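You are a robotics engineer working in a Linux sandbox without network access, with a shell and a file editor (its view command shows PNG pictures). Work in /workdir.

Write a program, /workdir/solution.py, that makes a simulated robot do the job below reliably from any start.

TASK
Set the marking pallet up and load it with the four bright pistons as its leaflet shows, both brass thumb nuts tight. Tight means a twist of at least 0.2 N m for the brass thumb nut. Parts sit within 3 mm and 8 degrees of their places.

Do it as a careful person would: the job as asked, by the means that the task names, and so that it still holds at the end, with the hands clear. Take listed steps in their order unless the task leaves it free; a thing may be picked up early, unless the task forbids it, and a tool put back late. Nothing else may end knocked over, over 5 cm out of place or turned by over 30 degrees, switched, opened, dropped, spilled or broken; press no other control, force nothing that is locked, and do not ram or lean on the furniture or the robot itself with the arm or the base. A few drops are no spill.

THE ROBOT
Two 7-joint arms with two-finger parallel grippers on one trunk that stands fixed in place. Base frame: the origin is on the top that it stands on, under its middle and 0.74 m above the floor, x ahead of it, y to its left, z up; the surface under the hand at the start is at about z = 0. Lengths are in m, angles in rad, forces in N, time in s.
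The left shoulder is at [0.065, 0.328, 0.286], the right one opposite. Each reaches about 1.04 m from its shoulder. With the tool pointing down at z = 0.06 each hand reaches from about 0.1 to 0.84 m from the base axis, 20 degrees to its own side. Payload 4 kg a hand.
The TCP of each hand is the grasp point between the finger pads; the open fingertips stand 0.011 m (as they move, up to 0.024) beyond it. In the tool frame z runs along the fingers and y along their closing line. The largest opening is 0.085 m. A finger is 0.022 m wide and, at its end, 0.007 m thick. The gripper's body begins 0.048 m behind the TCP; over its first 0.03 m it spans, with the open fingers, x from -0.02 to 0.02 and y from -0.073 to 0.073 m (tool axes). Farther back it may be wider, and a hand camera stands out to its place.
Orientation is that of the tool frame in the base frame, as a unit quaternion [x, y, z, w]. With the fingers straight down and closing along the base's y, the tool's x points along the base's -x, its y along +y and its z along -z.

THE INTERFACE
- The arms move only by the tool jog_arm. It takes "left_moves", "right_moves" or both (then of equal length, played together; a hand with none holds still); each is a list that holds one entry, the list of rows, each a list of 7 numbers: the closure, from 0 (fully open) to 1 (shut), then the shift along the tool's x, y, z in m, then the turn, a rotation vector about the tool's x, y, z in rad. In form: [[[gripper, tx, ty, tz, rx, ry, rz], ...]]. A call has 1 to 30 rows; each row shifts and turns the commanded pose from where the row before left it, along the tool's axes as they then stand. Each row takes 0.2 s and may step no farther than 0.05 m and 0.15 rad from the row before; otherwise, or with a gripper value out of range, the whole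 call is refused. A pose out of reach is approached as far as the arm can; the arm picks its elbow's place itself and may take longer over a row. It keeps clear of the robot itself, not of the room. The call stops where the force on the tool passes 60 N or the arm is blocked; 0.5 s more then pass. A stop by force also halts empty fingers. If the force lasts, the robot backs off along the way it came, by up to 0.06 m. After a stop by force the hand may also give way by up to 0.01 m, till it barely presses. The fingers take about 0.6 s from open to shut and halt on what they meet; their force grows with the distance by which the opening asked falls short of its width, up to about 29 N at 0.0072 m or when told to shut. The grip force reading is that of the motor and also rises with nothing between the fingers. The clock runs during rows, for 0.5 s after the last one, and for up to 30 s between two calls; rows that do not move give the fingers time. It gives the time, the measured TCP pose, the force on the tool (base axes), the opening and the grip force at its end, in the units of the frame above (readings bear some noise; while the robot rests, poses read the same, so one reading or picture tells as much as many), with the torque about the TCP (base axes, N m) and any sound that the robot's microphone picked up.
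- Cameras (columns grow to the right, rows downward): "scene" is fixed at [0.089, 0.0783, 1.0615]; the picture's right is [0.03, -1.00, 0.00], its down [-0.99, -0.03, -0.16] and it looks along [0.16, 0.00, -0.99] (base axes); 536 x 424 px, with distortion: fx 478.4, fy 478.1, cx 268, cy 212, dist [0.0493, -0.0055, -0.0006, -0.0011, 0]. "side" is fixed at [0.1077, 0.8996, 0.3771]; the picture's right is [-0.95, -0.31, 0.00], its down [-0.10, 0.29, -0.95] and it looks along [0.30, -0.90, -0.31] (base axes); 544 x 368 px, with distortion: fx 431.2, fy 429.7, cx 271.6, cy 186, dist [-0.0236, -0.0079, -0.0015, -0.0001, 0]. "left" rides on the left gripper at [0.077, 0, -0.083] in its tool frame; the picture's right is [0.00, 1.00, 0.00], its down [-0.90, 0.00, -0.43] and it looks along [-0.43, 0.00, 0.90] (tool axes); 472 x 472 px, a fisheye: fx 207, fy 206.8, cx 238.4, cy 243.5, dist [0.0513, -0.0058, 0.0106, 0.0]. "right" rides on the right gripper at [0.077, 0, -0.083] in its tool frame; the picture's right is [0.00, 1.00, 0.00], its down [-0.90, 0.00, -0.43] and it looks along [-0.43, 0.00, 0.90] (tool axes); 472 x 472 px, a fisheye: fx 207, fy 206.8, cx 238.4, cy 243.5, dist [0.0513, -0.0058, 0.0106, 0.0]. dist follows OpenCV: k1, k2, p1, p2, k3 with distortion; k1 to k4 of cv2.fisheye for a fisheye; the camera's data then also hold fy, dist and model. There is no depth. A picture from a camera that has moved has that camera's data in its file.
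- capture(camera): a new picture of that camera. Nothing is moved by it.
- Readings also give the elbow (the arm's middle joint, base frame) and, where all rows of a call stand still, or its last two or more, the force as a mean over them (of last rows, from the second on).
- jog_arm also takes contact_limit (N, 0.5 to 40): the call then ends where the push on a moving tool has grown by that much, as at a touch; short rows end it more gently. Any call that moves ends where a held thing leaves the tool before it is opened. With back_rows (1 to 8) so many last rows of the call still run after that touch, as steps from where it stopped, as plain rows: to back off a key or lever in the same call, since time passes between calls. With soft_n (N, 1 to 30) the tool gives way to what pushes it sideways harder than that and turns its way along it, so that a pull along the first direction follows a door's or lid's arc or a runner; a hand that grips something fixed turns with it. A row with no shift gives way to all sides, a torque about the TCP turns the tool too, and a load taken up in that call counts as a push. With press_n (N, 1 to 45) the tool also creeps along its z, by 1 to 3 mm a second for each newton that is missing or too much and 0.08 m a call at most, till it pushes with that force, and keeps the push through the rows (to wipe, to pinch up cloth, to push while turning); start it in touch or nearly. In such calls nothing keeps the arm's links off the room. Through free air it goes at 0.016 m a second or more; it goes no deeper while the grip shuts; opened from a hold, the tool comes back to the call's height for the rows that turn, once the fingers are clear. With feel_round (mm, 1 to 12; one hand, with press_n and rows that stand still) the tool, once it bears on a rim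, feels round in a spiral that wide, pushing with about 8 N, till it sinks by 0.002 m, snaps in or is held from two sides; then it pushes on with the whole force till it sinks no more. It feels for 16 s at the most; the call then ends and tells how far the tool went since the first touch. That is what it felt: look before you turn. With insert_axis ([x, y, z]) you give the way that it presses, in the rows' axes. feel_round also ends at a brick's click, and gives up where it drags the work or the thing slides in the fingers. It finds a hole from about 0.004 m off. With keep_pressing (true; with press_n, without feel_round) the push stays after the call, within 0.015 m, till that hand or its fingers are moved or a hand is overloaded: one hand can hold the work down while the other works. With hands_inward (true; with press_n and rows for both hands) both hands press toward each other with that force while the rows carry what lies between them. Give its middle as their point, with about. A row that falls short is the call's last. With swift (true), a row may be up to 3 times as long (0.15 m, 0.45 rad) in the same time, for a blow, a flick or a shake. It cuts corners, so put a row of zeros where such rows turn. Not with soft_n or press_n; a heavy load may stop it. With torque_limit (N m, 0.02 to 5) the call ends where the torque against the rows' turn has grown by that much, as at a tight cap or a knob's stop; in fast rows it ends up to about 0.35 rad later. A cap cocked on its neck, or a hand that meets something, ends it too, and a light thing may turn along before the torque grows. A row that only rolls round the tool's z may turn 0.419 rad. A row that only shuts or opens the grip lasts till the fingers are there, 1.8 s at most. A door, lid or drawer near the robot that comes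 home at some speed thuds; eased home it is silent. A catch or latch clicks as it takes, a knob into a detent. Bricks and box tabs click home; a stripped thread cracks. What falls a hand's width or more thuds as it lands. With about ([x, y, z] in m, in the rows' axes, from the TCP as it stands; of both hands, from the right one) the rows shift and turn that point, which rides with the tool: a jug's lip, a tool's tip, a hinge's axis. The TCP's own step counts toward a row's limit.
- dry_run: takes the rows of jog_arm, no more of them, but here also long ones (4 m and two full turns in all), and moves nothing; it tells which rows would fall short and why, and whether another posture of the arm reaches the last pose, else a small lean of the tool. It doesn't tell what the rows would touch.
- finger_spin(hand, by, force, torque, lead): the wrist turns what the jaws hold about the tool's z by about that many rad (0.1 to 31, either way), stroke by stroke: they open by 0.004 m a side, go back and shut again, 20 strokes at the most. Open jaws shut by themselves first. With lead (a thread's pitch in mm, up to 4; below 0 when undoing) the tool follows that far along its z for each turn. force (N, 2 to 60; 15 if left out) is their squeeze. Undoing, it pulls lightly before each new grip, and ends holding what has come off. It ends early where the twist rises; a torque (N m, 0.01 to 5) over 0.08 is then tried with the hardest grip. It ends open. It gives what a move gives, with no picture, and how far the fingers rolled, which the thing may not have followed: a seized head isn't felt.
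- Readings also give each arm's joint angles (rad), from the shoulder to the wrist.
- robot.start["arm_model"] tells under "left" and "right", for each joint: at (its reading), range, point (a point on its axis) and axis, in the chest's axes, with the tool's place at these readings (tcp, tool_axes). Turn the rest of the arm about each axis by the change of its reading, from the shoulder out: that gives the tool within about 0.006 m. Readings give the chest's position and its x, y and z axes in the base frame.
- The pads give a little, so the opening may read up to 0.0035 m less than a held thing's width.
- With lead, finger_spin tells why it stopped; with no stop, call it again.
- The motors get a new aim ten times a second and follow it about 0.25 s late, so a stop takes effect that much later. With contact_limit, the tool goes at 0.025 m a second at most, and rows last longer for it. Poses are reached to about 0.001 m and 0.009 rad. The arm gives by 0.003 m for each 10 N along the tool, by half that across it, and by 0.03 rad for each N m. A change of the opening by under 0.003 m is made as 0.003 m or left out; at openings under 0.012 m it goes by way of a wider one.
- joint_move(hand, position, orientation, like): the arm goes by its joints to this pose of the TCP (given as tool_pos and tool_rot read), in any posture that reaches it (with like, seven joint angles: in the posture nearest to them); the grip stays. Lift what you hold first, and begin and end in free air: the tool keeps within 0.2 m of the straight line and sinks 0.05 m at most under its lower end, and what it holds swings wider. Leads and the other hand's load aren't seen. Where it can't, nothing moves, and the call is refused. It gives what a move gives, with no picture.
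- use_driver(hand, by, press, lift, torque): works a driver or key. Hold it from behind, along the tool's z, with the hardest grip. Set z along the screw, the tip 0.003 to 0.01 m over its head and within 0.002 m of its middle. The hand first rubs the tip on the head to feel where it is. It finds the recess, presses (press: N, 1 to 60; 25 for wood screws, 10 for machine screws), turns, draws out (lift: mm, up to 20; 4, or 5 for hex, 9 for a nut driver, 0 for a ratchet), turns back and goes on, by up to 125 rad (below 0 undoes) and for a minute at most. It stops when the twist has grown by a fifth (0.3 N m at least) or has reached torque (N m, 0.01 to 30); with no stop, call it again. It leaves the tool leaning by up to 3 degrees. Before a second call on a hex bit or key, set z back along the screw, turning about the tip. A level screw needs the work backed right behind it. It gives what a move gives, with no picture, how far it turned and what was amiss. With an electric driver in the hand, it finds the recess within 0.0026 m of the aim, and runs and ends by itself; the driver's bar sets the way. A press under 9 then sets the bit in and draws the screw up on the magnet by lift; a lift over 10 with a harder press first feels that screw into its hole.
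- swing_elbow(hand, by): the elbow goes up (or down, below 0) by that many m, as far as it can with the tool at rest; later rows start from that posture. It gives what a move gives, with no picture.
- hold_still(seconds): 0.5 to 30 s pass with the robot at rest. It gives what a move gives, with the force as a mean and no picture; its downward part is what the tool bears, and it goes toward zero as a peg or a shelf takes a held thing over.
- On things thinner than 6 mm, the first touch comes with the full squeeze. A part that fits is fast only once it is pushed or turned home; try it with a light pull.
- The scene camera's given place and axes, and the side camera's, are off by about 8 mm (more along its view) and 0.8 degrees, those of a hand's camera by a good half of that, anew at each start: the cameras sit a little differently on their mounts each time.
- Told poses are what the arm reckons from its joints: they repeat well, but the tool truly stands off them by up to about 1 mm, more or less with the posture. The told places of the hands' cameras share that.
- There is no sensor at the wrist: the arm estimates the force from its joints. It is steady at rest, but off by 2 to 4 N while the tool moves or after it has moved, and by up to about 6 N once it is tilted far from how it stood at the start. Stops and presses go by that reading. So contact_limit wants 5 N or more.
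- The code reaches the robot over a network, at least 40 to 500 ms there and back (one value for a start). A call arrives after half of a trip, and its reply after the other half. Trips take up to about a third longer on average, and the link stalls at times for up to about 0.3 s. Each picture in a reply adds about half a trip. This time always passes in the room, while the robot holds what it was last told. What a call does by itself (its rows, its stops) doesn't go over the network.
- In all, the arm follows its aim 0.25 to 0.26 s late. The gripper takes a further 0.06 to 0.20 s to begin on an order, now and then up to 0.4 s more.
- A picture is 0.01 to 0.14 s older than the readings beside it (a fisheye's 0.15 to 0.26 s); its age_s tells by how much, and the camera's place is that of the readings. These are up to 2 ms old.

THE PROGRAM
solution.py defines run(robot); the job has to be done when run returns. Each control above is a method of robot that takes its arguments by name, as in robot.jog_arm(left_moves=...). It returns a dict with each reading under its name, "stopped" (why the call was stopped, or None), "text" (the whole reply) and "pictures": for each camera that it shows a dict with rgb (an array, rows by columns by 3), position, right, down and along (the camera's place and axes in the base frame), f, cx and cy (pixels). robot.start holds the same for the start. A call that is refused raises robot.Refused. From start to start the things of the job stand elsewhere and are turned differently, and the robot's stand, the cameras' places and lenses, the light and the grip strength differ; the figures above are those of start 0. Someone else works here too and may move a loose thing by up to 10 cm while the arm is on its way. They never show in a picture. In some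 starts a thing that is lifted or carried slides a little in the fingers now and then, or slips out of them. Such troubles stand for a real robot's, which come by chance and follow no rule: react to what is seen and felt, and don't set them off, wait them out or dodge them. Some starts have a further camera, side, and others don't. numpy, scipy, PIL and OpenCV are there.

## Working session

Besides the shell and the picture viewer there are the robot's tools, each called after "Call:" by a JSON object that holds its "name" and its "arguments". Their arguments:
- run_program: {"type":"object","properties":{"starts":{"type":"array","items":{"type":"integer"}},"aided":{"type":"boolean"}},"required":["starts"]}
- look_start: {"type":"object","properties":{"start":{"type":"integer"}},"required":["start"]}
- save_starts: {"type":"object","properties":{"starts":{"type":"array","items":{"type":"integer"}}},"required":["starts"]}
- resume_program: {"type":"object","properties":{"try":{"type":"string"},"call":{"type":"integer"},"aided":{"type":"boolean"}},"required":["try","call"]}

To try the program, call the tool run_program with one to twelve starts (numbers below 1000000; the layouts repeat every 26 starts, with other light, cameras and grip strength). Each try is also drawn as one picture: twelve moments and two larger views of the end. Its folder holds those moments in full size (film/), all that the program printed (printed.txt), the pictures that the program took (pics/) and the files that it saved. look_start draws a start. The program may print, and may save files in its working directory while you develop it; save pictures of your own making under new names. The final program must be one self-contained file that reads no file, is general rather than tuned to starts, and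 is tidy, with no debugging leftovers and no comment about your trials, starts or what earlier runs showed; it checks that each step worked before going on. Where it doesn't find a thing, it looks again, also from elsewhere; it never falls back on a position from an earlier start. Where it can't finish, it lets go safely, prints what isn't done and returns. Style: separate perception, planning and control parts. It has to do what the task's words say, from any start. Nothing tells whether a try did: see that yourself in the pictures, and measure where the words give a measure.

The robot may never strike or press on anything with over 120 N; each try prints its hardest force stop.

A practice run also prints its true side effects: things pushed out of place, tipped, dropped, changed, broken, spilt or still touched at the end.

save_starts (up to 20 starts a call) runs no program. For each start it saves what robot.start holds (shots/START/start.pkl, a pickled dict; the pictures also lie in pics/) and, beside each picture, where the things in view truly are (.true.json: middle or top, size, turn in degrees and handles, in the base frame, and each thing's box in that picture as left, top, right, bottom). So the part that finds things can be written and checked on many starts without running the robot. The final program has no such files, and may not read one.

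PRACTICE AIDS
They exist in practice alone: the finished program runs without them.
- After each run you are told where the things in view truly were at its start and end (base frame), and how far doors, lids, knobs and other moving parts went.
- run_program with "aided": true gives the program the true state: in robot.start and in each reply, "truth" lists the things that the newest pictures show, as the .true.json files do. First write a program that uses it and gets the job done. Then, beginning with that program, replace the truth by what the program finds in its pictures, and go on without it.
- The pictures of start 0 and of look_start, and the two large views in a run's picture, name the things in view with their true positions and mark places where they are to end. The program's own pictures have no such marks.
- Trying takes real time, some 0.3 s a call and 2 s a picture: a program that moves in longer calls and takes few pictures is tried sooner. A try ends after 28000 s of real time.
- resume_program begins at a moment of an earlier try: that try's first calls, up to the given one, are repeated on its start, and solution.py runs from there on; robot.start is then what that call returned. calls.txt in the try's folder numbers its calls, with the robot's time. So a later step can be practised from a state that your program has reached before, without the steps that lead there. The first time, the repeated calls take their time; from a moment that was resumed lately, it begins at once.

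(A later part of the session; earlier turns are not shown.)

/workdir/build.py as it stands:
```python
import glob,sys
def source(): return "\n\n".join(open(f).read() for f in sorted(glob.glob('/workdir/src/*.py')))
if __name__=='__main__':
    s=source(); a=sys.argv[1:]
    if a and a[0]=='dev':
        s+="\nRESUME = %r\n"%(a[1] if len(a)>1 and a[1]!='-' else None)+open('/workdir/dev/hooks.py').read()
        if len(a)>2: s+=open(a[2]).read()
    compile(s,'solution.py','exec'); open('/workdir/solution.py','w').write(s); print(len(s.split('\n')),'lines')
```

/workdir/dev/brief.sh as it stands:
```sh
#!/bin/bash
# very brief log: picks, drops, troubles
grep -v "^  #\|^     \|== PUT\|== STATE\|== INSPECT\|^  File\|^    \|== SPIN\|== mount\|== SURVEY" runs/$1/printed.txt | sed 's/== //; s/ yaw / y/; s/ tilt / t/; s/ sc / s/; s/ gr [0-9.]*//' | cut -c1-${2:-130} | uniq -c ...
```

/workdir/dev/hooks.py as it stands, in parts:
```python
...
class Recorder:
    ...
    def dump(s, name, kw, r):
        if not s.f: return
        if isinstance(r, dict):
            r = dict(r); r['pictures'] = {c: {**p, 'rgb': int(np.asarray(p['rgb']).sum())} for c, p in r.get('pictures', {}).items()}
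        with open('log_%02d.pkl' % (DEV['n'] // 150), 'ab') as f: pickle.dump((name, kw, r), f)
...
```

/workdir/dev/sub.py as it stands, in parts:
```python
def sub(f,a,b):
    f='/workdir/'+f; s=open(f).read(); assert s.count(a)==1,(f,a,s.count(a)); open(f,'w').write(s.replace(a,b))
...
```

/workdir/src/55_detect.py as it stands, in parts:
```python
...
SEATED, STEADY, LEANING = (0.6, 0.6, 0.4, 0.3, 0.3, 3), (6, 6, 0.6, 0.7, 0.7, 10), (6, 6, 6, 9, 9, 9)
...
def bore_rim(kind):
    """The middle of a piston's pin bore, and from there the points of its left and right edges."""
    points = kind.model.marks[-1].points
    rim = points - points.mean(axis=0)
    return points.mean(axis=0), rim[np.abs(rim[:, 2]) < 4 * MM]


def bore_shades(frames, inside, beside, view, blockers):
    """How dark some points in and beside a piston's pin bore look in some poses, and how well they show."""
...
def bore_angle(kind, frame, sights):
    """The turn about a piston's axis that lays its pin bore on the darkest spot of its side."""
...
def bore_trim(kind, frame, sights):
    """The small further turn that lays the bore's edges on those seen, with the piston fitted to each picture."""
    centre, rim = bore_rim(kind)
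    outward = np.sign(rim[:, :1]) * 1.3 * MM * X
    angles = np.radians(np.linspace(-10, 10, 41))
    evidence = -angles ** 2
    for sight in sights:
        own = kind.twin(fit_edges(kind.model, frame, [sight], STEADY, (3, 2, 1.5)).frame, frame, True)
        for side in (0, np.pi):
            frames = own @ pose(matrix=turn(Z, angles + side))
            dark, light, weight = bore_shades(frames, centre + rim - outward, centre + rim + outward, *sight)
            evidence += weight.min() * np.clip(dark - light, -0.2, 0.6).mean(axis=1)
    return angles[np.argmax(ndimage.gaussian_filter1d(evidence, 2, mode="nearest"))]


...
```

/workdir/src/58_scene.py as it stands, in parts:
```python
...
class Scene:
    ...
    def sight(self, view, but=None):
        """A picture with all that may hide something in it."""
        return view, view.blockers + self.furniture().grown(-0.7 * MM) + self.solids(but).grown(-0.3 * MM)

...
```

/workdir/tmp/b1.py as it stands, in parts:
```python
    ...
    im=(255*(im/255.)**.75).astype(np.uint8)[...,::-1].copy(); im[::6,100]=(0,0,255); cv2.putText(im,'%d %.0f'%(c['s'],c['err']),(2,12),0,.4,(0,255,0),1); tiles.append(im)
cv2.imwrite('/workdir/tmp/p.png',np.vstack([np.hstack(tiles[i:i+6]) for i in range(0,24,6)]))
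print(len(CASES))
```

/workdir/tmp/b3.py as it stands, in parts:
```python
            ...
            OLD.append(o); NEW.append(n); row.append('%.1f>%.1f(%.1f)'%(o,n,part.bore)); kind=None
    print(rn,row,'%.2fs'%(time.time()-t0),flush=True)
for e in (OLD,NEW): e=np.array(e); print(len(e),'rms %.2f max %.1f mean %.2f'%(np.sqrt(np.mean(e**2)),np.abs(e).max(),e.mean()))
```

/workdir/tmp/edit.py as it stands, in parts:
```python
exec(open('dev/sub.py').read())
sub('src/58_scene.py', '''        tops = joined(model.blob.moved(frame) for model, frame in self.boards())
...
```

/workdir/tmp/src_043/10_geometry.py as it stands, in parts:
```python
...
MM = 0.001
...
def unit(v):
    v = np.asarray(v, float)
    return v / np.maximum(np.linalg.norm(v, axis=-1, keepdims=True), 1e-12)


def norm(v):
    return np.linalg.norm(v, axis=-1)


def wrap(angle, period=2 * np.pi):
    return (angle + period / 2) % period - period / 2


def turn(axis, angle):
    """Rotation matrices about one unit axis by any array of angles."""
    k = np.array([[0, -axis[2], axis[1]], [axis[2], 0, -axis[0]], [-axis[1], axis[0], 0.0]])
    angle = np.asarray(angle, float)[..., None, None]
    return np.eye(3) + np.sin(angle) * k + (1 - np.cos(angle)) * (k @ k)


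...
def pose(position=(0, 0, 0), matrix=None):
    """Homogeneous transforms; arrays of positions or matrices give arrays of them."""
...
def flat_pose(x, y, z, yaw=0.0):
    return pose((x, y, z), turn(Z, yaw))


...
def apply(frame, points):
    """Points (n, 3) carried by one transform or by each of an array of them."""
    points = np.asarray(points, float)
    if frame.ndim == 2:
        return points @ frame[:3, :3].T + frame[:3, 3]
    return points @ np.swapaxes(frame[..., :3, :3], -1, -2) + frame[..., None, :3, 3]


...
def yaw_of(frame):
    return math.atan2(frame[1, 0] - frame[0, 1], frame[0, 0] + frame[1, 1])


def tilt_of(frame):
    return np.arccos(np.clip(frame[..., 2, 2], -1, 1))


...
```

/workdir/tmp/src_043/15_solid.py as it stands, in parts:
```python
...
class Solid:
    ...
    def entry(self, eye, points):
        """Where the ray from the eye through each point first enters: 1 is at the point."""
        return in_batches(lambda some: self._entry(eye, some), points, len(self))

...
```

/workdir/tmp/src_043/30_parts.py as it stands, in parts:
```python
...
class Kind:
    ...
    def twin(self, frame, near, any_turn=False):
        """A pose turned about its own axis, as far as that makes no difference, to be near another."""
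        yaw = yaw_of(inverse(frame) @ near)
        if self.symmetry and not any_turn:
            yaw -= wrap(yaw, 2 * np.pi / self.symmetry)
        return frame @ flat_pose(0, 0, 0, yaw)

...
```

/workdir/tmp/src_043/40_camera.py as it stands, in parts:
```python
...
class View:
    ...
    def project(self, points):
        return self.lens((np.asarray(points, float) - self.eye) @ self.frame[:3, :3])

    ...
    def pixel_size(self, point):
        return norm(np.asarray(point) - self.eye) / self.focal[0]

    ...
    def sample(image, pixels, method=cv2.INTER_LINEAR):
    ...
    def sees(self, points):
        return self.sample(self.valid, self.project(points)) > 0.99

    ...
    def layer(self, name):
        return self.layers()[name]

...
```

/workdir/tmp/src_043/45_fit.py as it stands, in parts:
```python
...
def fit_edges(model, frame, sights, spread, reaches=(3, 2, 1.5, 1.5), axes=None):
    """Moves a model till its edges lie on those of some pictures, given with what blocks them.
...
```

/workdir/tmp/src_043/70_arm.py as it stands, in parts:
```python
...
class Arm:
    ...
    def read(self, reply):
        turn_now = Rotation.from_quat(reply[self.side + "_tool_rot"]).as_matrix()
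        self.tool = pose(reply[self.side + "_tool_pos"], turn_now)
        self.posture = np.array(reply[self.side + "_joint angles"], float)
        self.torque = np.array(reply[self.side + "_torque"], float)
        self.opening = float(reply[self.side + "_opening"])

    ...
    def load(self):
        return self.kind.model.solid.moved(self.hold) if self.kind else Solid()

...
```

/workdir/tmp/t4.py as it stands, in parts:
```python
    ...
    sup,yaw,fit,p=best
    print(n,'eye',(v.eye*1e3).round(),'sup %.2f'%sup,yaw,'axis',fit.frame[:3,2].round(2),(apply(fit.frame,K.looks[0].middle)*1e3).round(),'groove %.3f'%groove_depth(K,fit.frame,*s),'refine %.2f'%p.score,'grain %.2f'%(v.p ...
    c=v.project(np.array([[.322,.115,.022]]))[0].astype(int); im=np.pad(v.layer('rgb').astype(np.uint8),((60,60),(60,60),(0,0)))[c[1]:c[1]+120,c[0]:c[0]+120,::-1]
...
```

```bash
cd /workdir; bash dev/brief.sh 038_start181 120 | grep -i "piston" | head; cat > tmp/b4.py <<'E'
s=open('/workdir/tmp/b3.py').read()
s=s.replace("o,n=(","SHOW(sc,part,V,call,me,F,true,kind); o,n=(")
done=[]
def SHOW(sc,part,V,call,me,F,true,kind):
    if done: return
    done.append(1); point=part.middle
    views=[v for v in sc.views if v.sees(point) and v.blockers.entry(v.eye,point)>1]
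    views.sort(key=lambda v:-norm(np.cross(unit(v.eye-point),Z))/v.pixel_size(point))
    sights=[sc.sight(v,me) for v in views[:8]]; sights=[s for s in sights if fit_edges(kind.model,F,[s],STEADY,()).support>0.4]
    a,b=bore_angle(kind,F,sights); G=F@flat_pose(0,0,0,a); print('coarse',np.degrees(wrap(yaw_of(G)-true,np.pi)),b)
    tiles=[]
    for sg in sights:
        v=sg[0]; n=[c for c in V if V[c] is v][0]; fit=fit_edges(kind.model,G,[sg],STEADY,(3,2,1.5))
        print(n,'own shift',((fit.frame-G)[:3,3]*1e3).round(1),'sup %.2f'%fit.support,'trim',np.degrees(bore_trim(kind,G,[sg])),'coarse',np.degrees(bore_angle(kind,G,[sg])[0]).round(1),bore_angle(kind,G,[sg])[1].round(2))
        u=v.project(point).astype(int); im=v.bytes[max(u[1]-45,0):u[1]+45,max(u[0]-45,0):u[0]+45]; im=cv2.resize(im,(300,300),interpolation=cv2.INTER_CUBIC)[...,::-1].copy(); cv2.putText(im,str(n),(3,15),0,.5,(0,255,0),1); tiles.append(im)
    while len(tiles)%4: tiles.append(0*tiles[0])
    cv2.imwrite('/workdir/tmp/p.png',np.vstack([np.hstack(tiles[i:i+4]) for i in range(0,len(tiles),4)]))
exec(s)
E
python3 tmp/b4.py 038_start181
```

```text
PICK wide piston (238.1 140.8 -0.0) y34.2 t0.0 s1.11 S bore 2.5 left cost 0.4 pitch 8 grip 0 goal 1.3s
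PICK wide piston (149.9 199.7 -0.0) y-66.0 t0.0 s0.99 S bore 1.3 left cost 2.6 pitch 30 grip 0 goal 8.1s
PICK narrow piston (176.2 366.2 -0.0) y-83.9 t0.0 s1.13 S bore 3.4 left cost 2.1 pitch 30 grip 0 goal 2.9s
the narrow piston slipped out of the fingers
PICK narrow piston (37.8 136.0 0.0) y-47.0 t0.0 s0.95 S bore 7.4 left cost 1.4 pitch 15 grip 0 goal 3.5s
found no way for the arm to the narrow piston
PICK narrow piston (37.8 136.0 0.0) y-47.0 t0.0 s0.95 S bore 7.4 left cost 1.7 pitch 15 grip 0 goal 4.5s
PICK narrow piston (213.2 -18.0 0.0) y14.0 t0.0 s0.52 S bore -0.4 left cost 1.0 pitch 15 grip 0 goal 1.3s
the narrow piston is not where it was seen
      4 found no narrow piston
coarse -3.5999999999999797 2.7871263743779444
224 own shift [-0.6  1.4 -0.4] sup 0.87 trim -6.5 coarse -2.0 2.42
206 own shift [-0.9  0.3 -0.4] sup 0.83 trim 0.0 coarse -34.0 0.0
186 own shift [-0.8  0.4  0.1] sup 0.93 trim 0.0 coarse 12.0 0.69
43 own shift [-1.1 -0.5  0.6] sup 0.90 trim 0.0 coarse 44.0 0.05
48 own shift [-1.  -0.6  0.1] sup 0.90 trim 0.0 coarse 42.0 0.03
191 own shift [-1.4  0.5 -0.6] sup 0.93 trim 0.0 coarse 12.0 0.32
211 own shift [-1.1  0.6 -0.9] sup 0.88 trim 0.0 coarse -38.0 0.0
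97 own shift [-0.6 -0.7 -0.7] sup 0.93 trim 5.5 coarse 4.0 0.23
038_start181 ['-1.6>-10.1(2.8)', '-1.6>-0.6(11.5)', '-1.0>-1.0(10.3)', '1.6>-0.4(3.4)'] 0.32s
4 rms 1.47 max 1.6 mean -0.65
4 rms 5.09 max 10.1 mean -3.02
```

View /workdir/tmp/p.png

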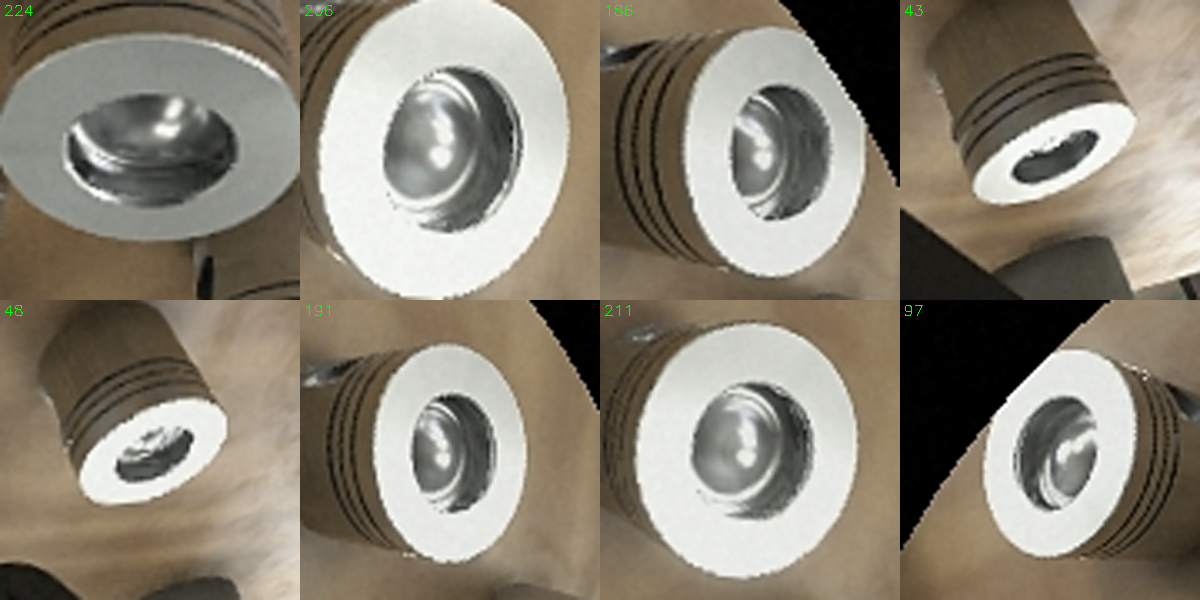

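```bash
cd /workdir; python3 - <<'E'
s=open('tmp/b4.py').read()
s=s.replace("    while len(tiles)%4","""    v,bl=sights[0]; own=kind.twin(fit_edges(kind.model,G,[sights[0]],STEADY,(3,2,1.5)).frame,G,True); print('tilt',np.degrees(tilt_of(own)))
    own=own@flat_pose(0,0,0,wrap(true-yaw_of(own),np.pi))
    if (v.eye-own[:3,3])@own[:3,1]<0: own=own@flat_pose(0,0,0,np.pi)
    x,h=np.meshgrid(np.linspace(-18,18,300)*MM,np.linspace(38,2,300)*MM); P=apply(own,np.stack([-x,0*x+0.024,h],-1)); im=v.sample(v.layer('rgb'),v.project(P))
    im=(255*(im/255.)**.7).astype(np.uint8)[...,::-1].copy(); im[::6,150]=(0,0,255); tiles=[im,cv2.resize(v.bytes[...,::-1],(300,300)),cv2.resize(v.bytes[130:290,160:320,::-1],(300,300))]
    centre,rim=bore_rim(kind); print((rim*1e3).round(1)); out=np.sign(rim[:,:1])*1.3*MM*X; A=np.radians(np.arange(-12,13,2))
    d,l,w=bore_shades(own@pose(matrix=turn(Z,A)),centre+rim-out,centre+rim+out,v,bl); print(np.c_[np.degrees(A),d-l,w].round(2))
    while len(tiles)%4""")
open('tmp/b5.py','w').write(s)
E
python3 tmp/b5.py 038_start181 | tail -32
```

```text
186 own shift [-0.8  0.4  0.1] sup 0.93 trim 0.0 coarse 12.0 0.69
43 own shift [-1.1 -0.5  0.6] sup 0.90 trim 0.0 coarse 44.0 0.05
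48 own shift [-1.  -0.6  0.1] sup 0.90 trim 0.0 coarse 42.0 0.03
191 own shift [-1.4  0.5 -0.6] sup 0.93 trim 0.0 coarse 12.0 0.32
211 own shift [-1.1  0.6 -0.9] sup 0.88 trim 0.0 coarse -38.0 0.0
97 own shift [-0.6 -0.7 -0.7] sup 0.93 trim 5.5 coarse 4.0 0.23
tilt 0.8549476305472922
[[ 7.  -0.   0. ]
 [ 6.7 -0.  -2.1]
 [ 5.8 -0.  -3.9]
 [-6.3 -0.  -3. ]
 [-6.9 -0.  -1. ]
 [-6.9 -0.   1. ]
 [-6.3 -0.   3. ]
 [ 5.8 -0.   3.9]
 [ 6.7 -0.   2.1]]
[[-12.     0.09   0.1    0.17   0.62   0.78   0.77   0.44   0.09   0.13   3.  ]
 [-10.     0.12   0.11   0.63   0.69   0.58   0.63   0.61   0.14   0.13   3.  ]
 [ -8.     0.11   0.29   1.57   0.37   0.11   0.27   0.53   0.06   0.09   3.  ]
 [ -6.     0.16   1.13   1.55  -0.15  -0.2   -0.05   0.24  -0.03   0.05   3.  ]
 [ -4.     0.77   1.68   1.03  -0.38  -0.26  -0.16   0.13  -0.05   0.09   3.  ]
 [ -2.     1.57   1.41   0.09  -0.28  -0.04   0.12   0.14   0.15   0.56   3.  ]
 [  0.     1.48   0.54  -0.28   0.02   0.23   0.3    0.17   0.48   1.35   3.  ]
 [  2.     0.51  -0.11  -0.24   0.25   0.31   0.22   0.03   0.65   1.46   3.  ]
 [  4.    -0.14  -0.16  -0.35   0.3    0.2    0.03  -0.03   0.35   0.5    3.  ]
 [  6.    -0.13  -0.23  -0.36   0.21   0.02  -0.02  -0.03  -0.37  -0.07   3.  ]
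 [  8.    -0.21  -0.28  -0.23   0.02  -0.02   0.    -0.03  -0.72  -0.22   3.  ]
 [ 10.    -0.28  -0.2   -0.16  -0.05  -0.02   0.02  -0.    -0.82  -0.23   3.  ]
 [ 12.    -0.26  -0.13  -0.15  -0.04   0.     0.    -0.01  -0.69  -0.22   3.  ]]
038_start181 ['-1.6>-10.1(2.8)', '-1.6>-0.6(11.5)', '-1.0>-1.0(10.3)', '1.6>-0.4(3.4)'] 0.47s
4 rms 1.47 max 1.6 mean -0.65
4 rms 5.09 max 10.1 mean -3.02
```

View /workdir/tmp/p.png

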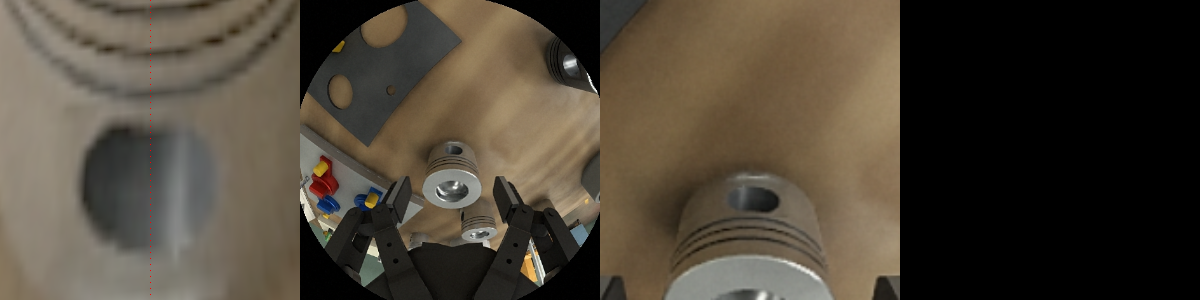

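```bash
cd /workdir; cat > tmp/b6.py <<'E'
s=open('/workdir/tmp/b3.py').read()
s=s.replace("o,n=(","SHOW(sc,part,V,call,me,F,true,kind); o,n=(").replace("print(rn,row","0 and print(rn,row")
import collections,pickle,sys; TAG=sys.argv[1][:3]
RES=collections.defaultdict(list)
def SHOW(sc,part,V,call,me,F,true,kind):
    point=part.middle
    views=[v for v in sc.views if v.sees(point) and v.blockers.entry(v.eye,point)>1]
    views.sort(key=lambda v:-norm(np.cross(unit(v.eye-point),Z))/v.pixel_size(point))
    sights=[sc.sight(v,me) for v in views[:8]]; sights=[s for s in sights if fit_edges(kind.model,F,[s],STEADY,()).support>0.4]
    a,b=bore_angle(kind,F,sights); G=F@flat_pose(0,0,0,a); e0=wrap(yaw_of(G)-true,np.pi); RES['coarse'].append(np.degrees(e0))
    centre,rim=bore_rim(kind); A=np.radians(np.linspace(-10,10,41))
    owns=[kind.twin(fit_edges(kind.model,G,[sg],STEADY,(3,2,1.5)).frame,G,True) for sg in sights]
    for lo,hi in ((0.82,1.18),(0.95,1.32),(0.88,1.38),(1.0,1.26)):
        D=[]
        for sg,own in zip(sights,owns):
            for side in (0,np.pi):
                fr=own@pose(matrix=turn(Z,A+side)); d,l,w=bore_shades(fr,centre+lo*rim,centre+hi*rim,*sg); v=sg[0]
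                if w.min()>0:
                    c=[np.log(v.sample(v.layer('rgb'),v.project(apply(fr,centre+f*rim)))+4) for f in (lo,hi)]; c=c[1]-c[0]
                    D.append((d-l,c[...,0]-c[...,2],w.min()))
        for top in (0.6,1.2):
          for ch in (0,1,2):
           for prior in (1,10):
            E=-prior*A**2
            for d,c,w in D: E=E+w*(np.clip(d,-0.2,top)+ch*np.clip(np.abs(c),0,0.4)).mean(axis=1)
            RES[(lo,hi,top,ch,prior)].append(np.degrees(e0+A[np.argmax(ndimage.gaussian_filter1d(E,2,mode='nearest'))]))
exec(s)
pickle.dump(dict(RES),open('/workdir/tmp/bore_%s.pkl'%TAG,'wb'))
E
(python3 tmp/b6.py $(ls runs | grep "^038\|^039\|^036") > tmp/b3a.txt 2>&1 & python3 tmp/b6.py $(ls runs | grep "^037\|^041\|^042") > tmp/b3b.txt 2>&1; wait); cut -c1-150 tmp/b3a.txt tmp/b3b.txt; python3 - <<'E'
import pickle,glob,numpy as np,collections
R=collections.defaultdict(list)
for f in glob.glob('/workdir/tmp/bore_*.pkl'):
    for k,v in pickle.load(open(f,'rb')).items(): R[k]+=v
for k,e in sorted(R.items(),key=lambda kv:np.mean(np.array(kv[1])**4))[:14]+[('coarse',R['coarse'])]: e=np.array(e); print(k,len(e),'rms %.2f'%np.sqrt(np.mean(e**2)),np.sort(np.abs(e))[-4:].round(1))
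E
```

```text
58 rms 1.90 max 5.1 mean -0.02
58 rms 1.44 max 10.1 mean -0.13
67 rms 1.70 max 3.7 mean -0.09
67 rms 0.74 max 2.9 mean 0.20
(0.82, 1.18, 1.2, 1, 1) 125 rms 0.60 [1.3 1.4 1.5 1.5]
(0.88, 1.38, 1.2, 1, 1) 125 rms 0.60 [1.3 1.4 1.6 1.6]
(0.95, 1.32, 0.6, 1, 10) 125 rms 0.59 [1.4 1.6 1.7 1.7]
(0.88, 1.38, 1.2, 1, 10) 125 rms 0.60 [1.4 1.5 1.6 1.7]
(0.82, 1.18, 1.2, 2, 1) 125 rms 0.62 [1.4 1.5 1.5 1.6]
(0.88, 1.38, 1.2, 2, 1) 125 rms 0.63 [1.4 1.5 1.6 1.6]
(0.82, 1.18, 1.2, 1, 10) 125 rms 0.62 [1.4 1.5 1.5 1.7]
(0.88, 1.38, 1.2, 0, 1) 125 rms 0.60 [1.3 1.4 1.4 2.1]
(1.0, 1.26, 0.6, 1, 1) 125 rms 0.65 [1.6 1.6 1.6 1.7]
(0.88, 1.38, 1.2, 2, 10) 125 rms 0.64 [1.4 1.5 1.6 1.7]
(0.88, 1.38, 1.2, 0, 10) 125 rms 0.60 [1.4 1.4 1.7 2.1]
(0.82, 1.18, 1.2, 2, 10) 125 rms 0.64 [1.5 1.5 1.6 1.7]
(0.95, 1.32, 1.2, 1, 1) 125 rms 0.66 [1.5 1.6 1.6 1.7]
(0.95, 1.32, 1.2, 0, 1) 125 rms 0.67 [1.5 1.5 1.6 1.7]
coarse 125 rms 1.99 [4.6 4.7 5.2 5.8]
```

```bash
cd /workdir; python3 - <<'E'
exec(open('dev/sub.py').read())
sub('src/55_detect.py','''    outward = np.sign(rim[:, :1]) * 1.3 * MM * X
    angles = np.radians(np.linspace(-10, 10, 41))
    evidence = -angles ** 2
''','''    angles = np.radians(np.linspace(-10, 10, 41))
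    evidence = -5 * angles ** 2
''')
sub('src/55_detect.py','''centre + rim - outward, centre + rim + outward, *sight)
            evidence += weight.min() * np.clip(dark - light, -0.2, 0.6).mean(axis=1)''','''centre + 0.9 * rim, centre + 1.36 * rim, *sight)
            evidence += weight.min() * np.clip(dark - light, -0.2, 1.2).mean(axis=1)''')
E
sed -n 60,137p src/58_scene.py; (python3 tmp/b3.py $(ls runs | grep "^038\|^039\|^036") > tmp/b3a.txt 2>&1 & python3 tmp/b3.py $(ls runs | grep "^037\|^041\|^042") > tmp/b3b.txt 2>&1; wait); tail -n2 tmp/b3a.txt tmp/b3b.txt
```

```text
        return joined(part.solid for part in self.parts if part is not but)

    def sight(self, view, but=None):
        """A picture with all that may hide something in it."""
        return view, view.blockers + self.furniture().grown(-0.7 * MM) + self.solids(but).grown(-0.3 * MM)

    def levels_under(self, start, ray, but=None, doubt=0.015):
        """The heights of the tops on which a thing along a ray may stand; the mask plate has holes."""
        plates = [(model.blob.moved(frame), 2 * doubt) for model, frame in self.boards()]
        plates += [(part.solid[1:], np.inf) for part in self.parts if part.kind is MASK and part is not but]
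        levels = [0.0]
        for plate, margin in plates:
            centre, axes, half = plate.centre[0], plate.axes[0], plate.half[0]
            point = start + ray * (centre[2] + half[2] + 0.02 - start[2]) / ray[2]
            inside = np.min((half - np.abs((point - centre) @ axes))[:2])
            if inside > -doubt:
                levels = [centre[2] + half[2]] + levels * int(inside < margin)
        return levels

    def stands_firm(self, kind, frame, known):
        """Whether a level pose is at one of a kind's places, or else stands on or in the top under it."""
        if any(norm((self.pallet @ goal - frame)[:3, 3] * [1, 1, 0.5]) < 0.006 for goal in kind.goals):
            return True
        feet = frame[2, 3], apply(frame, kind.model.hull)[:, 2].min()
        levels = self.levels_under(apply(frame, kind.look(tilt_of(frame)).middle), -Z, known, 0.003)
        return np.abs(np.subtract.outer(feet, levels)).min() < 1.5 * MM

    def loose(self, kind):
        return [part for part in self.parts if part.kind is kind and part.goal is None]

    def missing(self, kind):
        return sum(part.kind is kind and part.trusted for part in self.parts) < len(kind.goals)

    def hints(self, kinds, near):
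        """Points worth a close look for some kinds, the best first, each with the doubtful part there, if any."""
        colours = {kind.model.colour for kind in kinds}
        hints = [(part.score, part.kind.model.colour, part.middle, part)
                 for part in self.parts if part.kind in kinds and not part.trusted]
        hints += [(LIKELY, colour, point, None) for colour, point in self.leads if colour in colours]
        hints = [(score - 0.3 * norm(point - near), *rest, point, part) for score, *rest, point, part in hints]
        return [(point, part) for worth, colour, point, part in sorted(hints, key=lambda hint: -hint[0])
                if worth > LIKELY or colour in BRIGHT]

    def open_goals(self, kind):
        return [goal for goal in kind.goals if all(part.goal is not goal for part in self.parts)]

    def next_kind(self):
        """The kind of the leaflet's first step that is still to do."""
        return next((kind for kind in STEPS if self.open_goals(kind)), None)

    def claim_goal(self, part):
        """Counts a part as seated if it is seen in one of its open places; a pin has to pass through a tab too."""
        for goal in self.open_goals(part.kind):
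            distance, angle = part.kind.mismatch(part.frame, self.pallet @ goal)
            if (part.score > LIKELY and distance < 0.0025 and angle < 0.12
                    and (part.kind is not PIN or norm(self.tab_offset(goal)) < 0.0025)):
                part.goal = goal
                self.begun.add(part.kind)

    def notice_seated(self, part):
        """Counts a part that shows in its place as seated; a nut counts only once it is felt to be tight."""
        if part.kind is not NUT:
            self.claim_goal(part)

    def stud_under(self, part):
        """The place of the stud on which a nut sits that is still to be tightened, if it does."""
        for goal in self.open_goals(NUT) if part.kind is NUT and not part.fallen else ():
            offset = (part.frame - self.pallet @ goal)[:3, 3]
            if norm(offset[:2]) < 0.008 and offset[2] > -0.004:
                return goal
        return None

    def strays(self):
        """Loose parts that lie on the pallet."""
        plate = PALLET.solid[:1].moved(self.pallet)
        return [part for part in self.parts if part.goal is None and part.score > LIKELY
                and plate.distance(part.middle * [1, 1, 0] + 0.01 * Z) < 0.002]

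==> tmp/b3a.txt <==
58 rms 1.90 max 5.1 mean -0.02
58 rms 0.55 max 1.7 mean 0.10

==> tmp/b3b.txt <==
67 rms 1.70 max 3.7 mean -0.09
67 rms 0.64 max 2.1 mean 0.13
```

```bash
cd /workdir; python3 build.py; awk 'length>120' solution.py | wc -l; python3 -c "
import ast;ast.parse(open('solution.py').read());print('ok')"; cp solution.py tmp/solution_044.py; rm -rf tmp/src_044; cp -r src tmp/src_044
```

```text
3174 lines
0
ok
```

Call:
{"name": "run_program", "arguments": {"starts": [307,308,309,310,311,312]}}

```text
start 307: the program ran to its end; ended at 1588 s after 555 calls; force stops 0; side effects: none; picture: runs/044_start307/film.png
truly, at the start (base frame, m): marking pallet middle [0.3, 0.516, 0.045], turned -92.0 degrees; blue spigot middle [0.131, 0.834, 0.019], turned -127.0 degrees; index pin middle [0.599, 0.759, 0.016], turned 15.0 degrees; wide bright piston middle [0.026, 0.436, 0.023], turned -161.0 degrees; red spigot middle [0.191, 0.709, 0.031], turned 0.0 degrees; index pin middle [0.467, 0.53, 0.016], turned -30.0 degrees; narrow bright piston middle [0.213, 0.343, 0.02], turned -159.0 degrees; red spigot middle [0.261, 0.806, 0.031], turned 0.0 degrees; index pin middle [0.433, 0.458, 0.016], turned -130.0 degrees; narrow bright piston middle [0.139, 0.592, 0.02], turned 180.0 degrees; blue spigot middle [0.261, 0.711, 0.027], turned 0.0 degrees; index pin middle [0.585, 0.795, 0.016], turned -19.0 degrees; wide bright piston middle [0.192, 0.233, 0.023], turned 66.0 degrees; spacer sleeve middle [0.375, 0.829, 0.046], turned -90.0 degrees; spacer sleeve middle [0.374, 0.781, 0.046], turned -90.0 degrees; mask plate middle [0.373, 0.242, 0.013], turned -85.0 degrees
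truly, at the end (base frame, m): marking pallet middle [0.3, 0.516, 0.045], turned -92.0 degrees; blue spigot middle [0.249, 0.557, 0.025], turned -91.0 degrees; index pin middle [0.219, 0.558, 0.024], turned 14.0 degrees; wide bright piston middle [0.339, 0.475, 0.047], turned 89.0 degrees; red spigot middle [0.355, 0.555, 0.029], turned 88.0 degrees; index pin middle [0.381, 0.473, 0.024], turned -32.0 degrees; narrow bright piston middle [0.341, 0.555, 0.051], turned -91.0 degrees; red spigot middle [0.245, 0.478, 0.029], turned -91.0 degrees; index pin middle [0.383, 0.554, 0.024], turned -116.0 degrees; narrow bright piston middle [0.259, 0.477, 0.051], turned 92.0 degrees; blue spigot middle [0.351, 0.475, 0.025], turned 88.0 degrees; index pin middle [0.217, 0.478, 0.024], turned -154.0 degrees; wide bright piston middle [0.262, 0.557, 0.047], turned 88.0 degrees; spacer sleeve middle [0.297, 0.428, 0.044], turned 103.0 degrees; spacer sleeve middle [0.302, 0.604, 0.044], turned -93.0 degrees; mask plate middle [0.3, 0.516, 0.083], turned -92.0 degrees
the narrow piston slipped out of the fingers
the fingers did not shut on the thumb nut
the thumb nut is not where it was seen
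The pallet is set up and loaded; both nuts are tight.

start 308: the program ran to its end; ended at 1218 s after 513 calls; force stops 0; side effects: none; picture: runs/044_start308/film.png
truly, at the start (base frame, m): marking pallet middle [0.386, 0.068, 0.045], turned -87.0 degrees; blue spigot middle [0.193, 0.357, 0.016], turned -22.0 degrees; index pin middle [0.329, 0.424, 0.016], turned -84.0 degrees; wide bright piston middle [0.228, -0.114, 0.023], turned 20.0 degrees; red spigot middle [0.132, -0.033, 0.018], turned -104.0 degrees; index pin middle [0.569, 0.41, 0.016], turned 104.0 degrees; narrow bright piston middle [0.178, -0.242, 0.02], turned -174.0 degrees; red spigot middle [0.13, 0.056, 0.018], turned 30.0 degrees; index pin middle [0.082, 0.184, 0.016], turned 162.0 degrees; narrow bright piston middle [0.246, -0.2, 0.02], turned -176.0 degrees; blue spigot middle [0.325, 0.251, 0.027], turned 0.0 degrees; index pin middle [0.575, 0.37, 0.016], turned 73.0 degrees; wide bright piston middle [0.33, -0.161, 0.023], turned 5.0 degrees; spacer sleeve middle [0.438, 0.37, 0.046], turned -90.0 degrees; spacer sleeve middle [0.438, 0.322, 0.046], turned -90.0 degrees; mask plate middle [0.457, -0.178, 0.013], turned -90.0 degrees
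truly, at the end (base frame, m): marking pallet middle [0.386, 0.068, 0.045], turned -87.0 degrees; blue spigot middle [0.44, 0.03, 0.025], turned 93.0 degrees; index pin middle [0.466, 0.112, 0.024], turned -170.0 degrees; wide bright piston middle [0.427, 0.029, 0.047], turned 93.0 degrees; red spigot middle [0.334, 0.025, 0.029], turned -88.0 degrees; index pin middle [0.469, 0.032, 0.024], turned 2.0 degrees; narrow bright piston middle [0.424, 0.11, 0.051], turned -87.0 degrees; red spigot middle [0.438, 0.111, 0.029], turned 93.0 degrees; index pin middle [0.302, 0.103, 0.024], turned 105.0 degrees; narrow bright piston middle [0.348, 0.025, 0.051], turned -88.0 degrees; blue spigot middle [0.332, 0.105, 0.025], turned -87.0 degrees; index pin middle [0.306, 0.024, 0.024], turned 31.0 degrees; wide bright piston middle [0.344, 0.105, 0.047], turned -87.0 degrees; spacer sleeve middle [0.39, -0.021, 0.044], turned -131.0 degrees; spacer sleeve middle [0.381, 0.156, 0.044], turned -117.0 degrees; mask plate middle [0.385, 0.067, 0.085], turned -87.0 degrees
The pallet is set up and loaded; both nuts are tight.

start 309: the program ran to its end; ended at 1441 s after 530 calls; force stops 0; side effects: none; picture: runs/044_start309/film.png
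truly, at the start (base frame, m): marking pallet middle [0.363, 0.055, 0.045], turned -87.0 degrees; blue spigot middle [0.255, 0.348, 0.027], turned 0.0 degrees; index pin middle [0.372, 0.432, 0.016], turned -6.0 degrees; wide bright piston middle [0.142, 0.089, 0.023], turned -92.0 degrees; red spigot middle [0.255, 0.249, 0.031], turned 0.0 degrees; index pin middle [0.211, 0.096, 0.016], turned 59.0 degrees; narrow bright piston middle [0.233, -0.22, 0.02], turned 139.0 degrees; red spigot middle [0.623, 0.347, 0.018], turned 95.0 degrees; index pin middle [0.128, 0.166, 0.016], turned 179.0 degrees; narrow bright piston middle [0.209, -0.126, 0.02], turned 118.0 degrees; blue spigot middle [0.048, 0.206, 0.017], turned -39.0 degrees; index pin middle [0.174, 0.403, 0.016], turned 155.0 degrees; wide bright piston middle [0.184, -0.005, 0.023], turned -173.0 degrees; spacer sleeve middle [0.438, 0.37, 0.046], turned -90.0 degrees; spacer sleeve middle [0.438, 0.322, 0.046], turned -90.0 degrees; mask plate middle [0.457, -0.178, 0.013], turned -90.0 degrees
truly, at the end (base frame, m): marking pallet middle [0.363, 0.054, 0.045], turned -87.0 degrees; blue spigot middle [0.309, 0.091, 0.025], turned -87.0 degrees; index pin middle [0.443, 0.099, 0.024], turned -48.0 degrees; wide bright piston middle [0.405, 0.017, 0.047], turned -87.0 degrees; red spigot middle [0.415, 0.097, 0.029], turned 93.0 degrees; index pin middle [0.279, 0.09, 0.024], turned -102.0 degrees; narrow bright piston middle [0.401, 0.097, 0.051], turned 93.0 degrees; red spigot middle [0.311, 0.011, 0.029], turned -88.0 degrees; index pin middle [0.284, 0.01, 0.024], turned 62.0 degrees; narrow bright piston middle [0.326, 0.011, 0.051], turned 92.0 degrees; wide bright piston middle [0.321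, 0.092, 0.047], turned -87.0 degrees; spacer sleeve middle [0.358, 0.143, 0.044], turned -116.0 degrees; spacer sleeve middle [0.368, -0.034, 0.044], turned -146.0 degrees; mask plate middle [0.363, 0.055, 0.083], turned -87.0 degrees; lot tag middle [0.284, -0.037, 0.038], turned -86.0 degrees; brass thumb nut middle [0.358, 0.142, 0.082], turned -156.0 degrees
the wide piston is not where it was seen
The pallet is set up and loaded; both nuts are tight.

start 310: the program ran to its end; ended at 1307 s after 508 calls; force stops 0; side effects: none; picture: runs/044_start310/film.png
truly, at the start (base frame, m): marking pallet middle [0.319, 0.619, 0.045], turned -88.0 degrees; blue spigot middle [0.033, 0.69, 0.017], turned -88.0 degrees; index pin middle [0.22, 0.974, 0.016], turned 84.0 degrees; wide bright piston middle [0.077, 0.464, 0.023], turned -54.0 degrees; red spigot middle [0.037, 0.852, 0.018], turned 172.0 degrees; index pin middle [0.449, 0.717, 0.016], turned -38.0 degrees; narrow bright piston middle [0.155, 0.374, 0.02], turned 71.0 degrees; red spigot middle [0.275, 0.896, 0.031], turned 0.0 degrees; index pin middle [0.161, 0.713, 0.016], turned -146.0 degrees; narrow bright piston middle [0.248, 0.382, 0.02], turned 139.0 degrees; blue spigot middle [0.087, 0.565, 0.017], turned -169.0 degrees; index pin middle [0.575, 0.863, 0.016], turned 67.0 degrees; wide bright piston middle [0.272, 0.271, 0.023], turned 6.0 degrees; spacer sleeve middle [0.388, 0.92, 0.046], turned -90.0 degrees; spacer sleeve middle [0.388, 0.872, 0.046], turned -90.0 degrees; mask plate middle [0.407, 0.372, 0.013], turned -90.0 degrees
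truly, at the end (base frame, m): marking pallet middle [0.319, 0.619, 0.045], turned -88.0 degrees; blue spigot middle [0.265, 0.657, 0.025], turned -88.0 degrees; index pin middle [0.402, 0.583, 0.024], turned -19.0 degrees; wide bright piston middle [0.276, 0.657, 0.047], turned 92.0 degrees; red spigot middle [0.371, 0.661, 0.029], turned 92.0 degrees; narrow bright piston middle [0.356, 0.66, 0.051], turned 92.0 degrees; red spigot middle [0.266, 0.577, 0.029], turned -88.0 degrees; index pin middle [0.235, 0.656, 0.024], turned -158.0 degrees; narrow bright piston middle [0.281, 0.577, 0.051], turned 92.0 degrees; blue spigot middle [0.372, 0.581, 0.025], turned 92.0 degrees; index pin middle [0.238, 0.576, 0.024], turned 54.0 degrees; wide bright piston middle [0.36, 0.581, 0.047], turned 92.0 degrees; spacer sleeve middle [0.315, 0.706, 0.044], turned -89.0 degrees; spacer sleeve middle [0.322, 0.53, 0.044], turned 150.0 degrees; mask plate middle [0.318, 0.62, 0.083], turned -88.0 degrees; lot tag middle [0.238, 0.529, 0.038], turned -87.0 degrees
the blue spigot slipped out of the fingers
The pallet is set up and loaded; both nuts are tight.

start 311: the program ran to its end; ended at 1556 s after 584 calls; force stops 0; side effects: none; picture: runs/044_start311/film.png
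truly, at the start (base frame, m): marking pallet middle [0.345, 0.313, 0.045], turned 177.0 degrees; blue spigot middle [0.077, 0.58, 0.017], turned 136.0 degrees; index pin middle [0.433, 0.776, 0.016], turned 64.0 degrees; wide bright piston middle [0.151, 0.2, 0.023], turned -68.0 degrees; red spigot middle [0.066, 0.689, 0.018], turned -55.0 degrees; index pin middle [0.539, 0.767, 0.016], turned 161.0 degrees; narrow bright piston middle [0.177, 0.366, 0.02], turned -82.0 degrees; red spigot middle [0.509, 0.686, 0.018], turned -88.0 degrees; index pin middle [0.384, 0.496, 0.016], turned 151.0 degrees; narrow bright piston middle [0.039, 0.136, 0.02], turned -47.0 degrees; blue spigot middle [0.227, 0.483, 0.017], turned 105.0 degrees; index pin middle [0.306, 0.766, 0.007], turned -180.0 degrees; wide bright piston middle [0.239, 0.141, 0.023], turned 31.0 degrees; spacer sleeve middle [0.388, 0.72, 0.046], turned -90.0 degrees; spacer sleeve middle [0.388, 0.672, 0.046], turned -90.0 degrees; mask plate middle [0.415, 0.087, 0.013], turned 167.0 degrees
truly, at the end (base frame, m): marking pallet middle [0.345, 0.313, 0.045], turned 177.0 degrees; blue spigot middle [0.302, 0.263, 0.025], turned -3.0 degrees; index pin middle [0.31, 0.398, 0.024], turned -134.0 degrees; wide bright piston middle [0.303, 0.275, 0.047], turned 177.0 degrees; red spigot middle [0.382, 0.257, 0.029], turned -3.0 degrees; index pin middle [0.38, 0.229, 0.024], turned 128.0 degrees; narrow bright piston middle [0.307, 0.355, 0.051], turned -4.0 degrees; red spigot middle [0.308, 0.37, 0.029], turned 176.0 degrees; index pin middle [0.39, 0.392, 0.024], turned 118.0 degrees; narrow bright piston middle [0.383, 0.271, 0.051], turned -3.0 degrees; index pin middle [0.3, 0.234, 0.024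], turned -56.0 degrees; wide bright piston middle [0.387, 0.35, 0.047], turned -3.0 degrees; spacer sleeve middle [0.257, 0.318, 0.044], turned 28.0 degrees; spacer sleeve middle [0.433, 0.308, 0.044], turned -139.0 degrees; mask plate middle [0.345, 0.313, 0.083], turned 176.0 degrees; lot tag middle [0.263, 0.402, 0.038], turned -4.0 degrees
the blue spigot slipped out of the fingers
the spacer sleeve slipped out of the fingers
The pallet is set up and loaded; both nuts are tight.

start 312: the program ran to its end; ended at 1349 s after 502 calls; force stops 0; side effects: none; picture: runs/044_start312/film.png
truly, at the start (base frame, m): marking pallet middle [0.34, 0.066, 0.045], turned -91.0 degrees; blue spigot middle [0.179, 0.37, 0.017], turned 161.0 degrees; index pin middle [0.147, 0.205, 0.016], turned 2.0 degrees; wide bright piston middle [0.149, -0.011, 0.023], turned 172.0 degrees; red spigot middle [0.485, 0.141, 0.018], turned -174.0 degrees; index pin middle [0.284, 0.438, 0.016], turned -167.0 degrees; narrow bright piston middle [0.166, -0.241, 0.02], turned 120.0 degrees; red spigot middle [0.31, 0.351, 0.031], turned -1.0 degrees; index pin middle [0.412, 0.431, 0.016], turned 96.0 degrees; narrow bright piston middle [0.334, -0.127, 0.02], turned 110.0 degrees; blue spigot middle [0.144, 0.119, 0.017], turned -123.0 degrees; index pin middle [0.418, -0.143, 0.016], turned -172.0 degrees; wide bright piston middle [0.209, -0.114, 0.023], turned 11.0 degrees; spacer sleeve middle [0.423, 0.373, 0.046], turned -91.0 degrees; spacer sleeve middle [0.422, 0.325, 0.046], turned -91.0 degrees; mask plate middle [0.493, -0.264, 0.013], turned -175.0 degrees
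truly, at the end (base frame, m): marking pallet middle [0.34, 0.066, 0.045], turned -91.0 degrees; blue spigot middle [0.391, 0.024, 0.025], turned 89.0 degrees; index pin middle [0.259, 0.107, 0.024], turned -74.0 degrees; wide bright piston middle [0.379, 0.024, 0.047], turned -91.0 degrees; red spigot middle [0.285, 0.027, 0.029], turned -90.0 degrees; index pin middle [0.423, 0.104, 0.024], turned -169.0 degrees; narrow bright piston middle [0.381, 0.104, 0.051], turned 89.0 degrees; red spigot middle [0.395, 0.104, 0.029], turned 89.0 degrees; index pin middle [0.257, 0.027, 0.024], turned 5.0 degrees; narrow bright piston middle [0.299, 0.026, 0.051], turned 88.0 degrees; blue spigot middle [0.289, 0.107, 0.025], turned -91.0 degrees; index pin middle [0.421, 0.024, 0.024], turned -83.0 degrees; wide bright piston middle [0.302, 0.106, 0.047], turned -91.0 degrees; spacer sleeve middle [0.338, -0.022, 0.044], turned 177.0 degrees; spacer sleeve middle [0.341, 0.153, 0.044], turned -122.0 degrees; mask plate middle [0.34, 0.066, 0.083], turned -91.0 degrees
The pallet is set up and loaded; both nuts are tight.
```

```bash
cd /workdir; grep -n "finger_spin" runs/044_start308/calls.txt | cut -c1-260; tail -100 runs/044_start308/calls.txt | cut -c1-170 | head -44; ls runs/044_start308/pics/*.png | tail -24 | tr '\n' ' '
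```

```text
456:456 934.8 s finger_spin
459:459 997.2 s finger_spin
462:462 1051.2 s finger_spin
493:493 1150.7 s finger_spin
496:496 1195.3 s finger_spin
411 797.0 s joint_move
412 797.8 s jog_arm
413 797.8 s capture
414 799.0 s jog_arm
415 800.7 s jog_arm
416 800.8 s capture
417 801.9 s jog_arm
418 804.3 s jog_arm
419 821.5 s jog_arm
420 822.2 s jog_arm
421 823.7 s jog_arm
422 825.4 s jog_arm
423 825.5 s capture
424 826.5 s jog_arm
425 831.9 s joint_move
426 833.1 s jog_arm
427 833.1 s capture
428 835.0 s joint_move
429 835.8 s jog_arm
430 835.8 s capture
431 843.6 s joint_move
432 844.7 s jog_arm
433 844.8 s capture
434 846.0 s jog_arm
435 849.7 s jog_arm
436 849.8 s capture
437 851.7 s jog_arm
438 852.9 s jog_arm
439 854.1 s jog_arm
440 854.8 s jog_arm
441 857.3 s joint_move
442 858.2 s jog_arm
443 858.3 s capture
444 859.4 s jog_arm
445 861.1 s jog_arm
446 861.2 s capture
447 862.2 s jog_arm
448 863.9 s jog_arm
449 865.4 s jog_arm
450 867.1 s jog_arm
451 867.2 s capture
452 868.2 s jog_arm
453 869.7 s joint_move
454 870.7 s jog_arm
runs/044_start308/pics/439_left.png runs/044_start308/pics/443_left.png runs/044_start308/pics/446_left.png runs/044_start308/pics/449_left.png runs/044_start308/pics/452_left.png runs/044_start308/pics/457_left.png runs/044_start308/pics/460_left.png runs/044_start308/pics/468_left.png runs/044_start308/pics/472_left.png runs/044_start308/pics/475_left.png runs/044_start308/pics/478_left.png runs/044_start308/pics/481_left.png runs/044_start308/pics/488_left.png runs/044_start308/pics/491_left.png runs/044_start308/pics/497_left.png runs/044_start308/pics/517_left.png runs/044_start308/pics/520_left.png runs/044_start308/pics/523_left.png runs/044_start308/pics/529_left.png runs/044_start308/pics/532_left.png runs/044_start308/pics/537_left.png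 runs/044_start308/pics/552_left.png runs/044_start308/pics/555_left.png runs/044_start308/pics/558_left.png 
```

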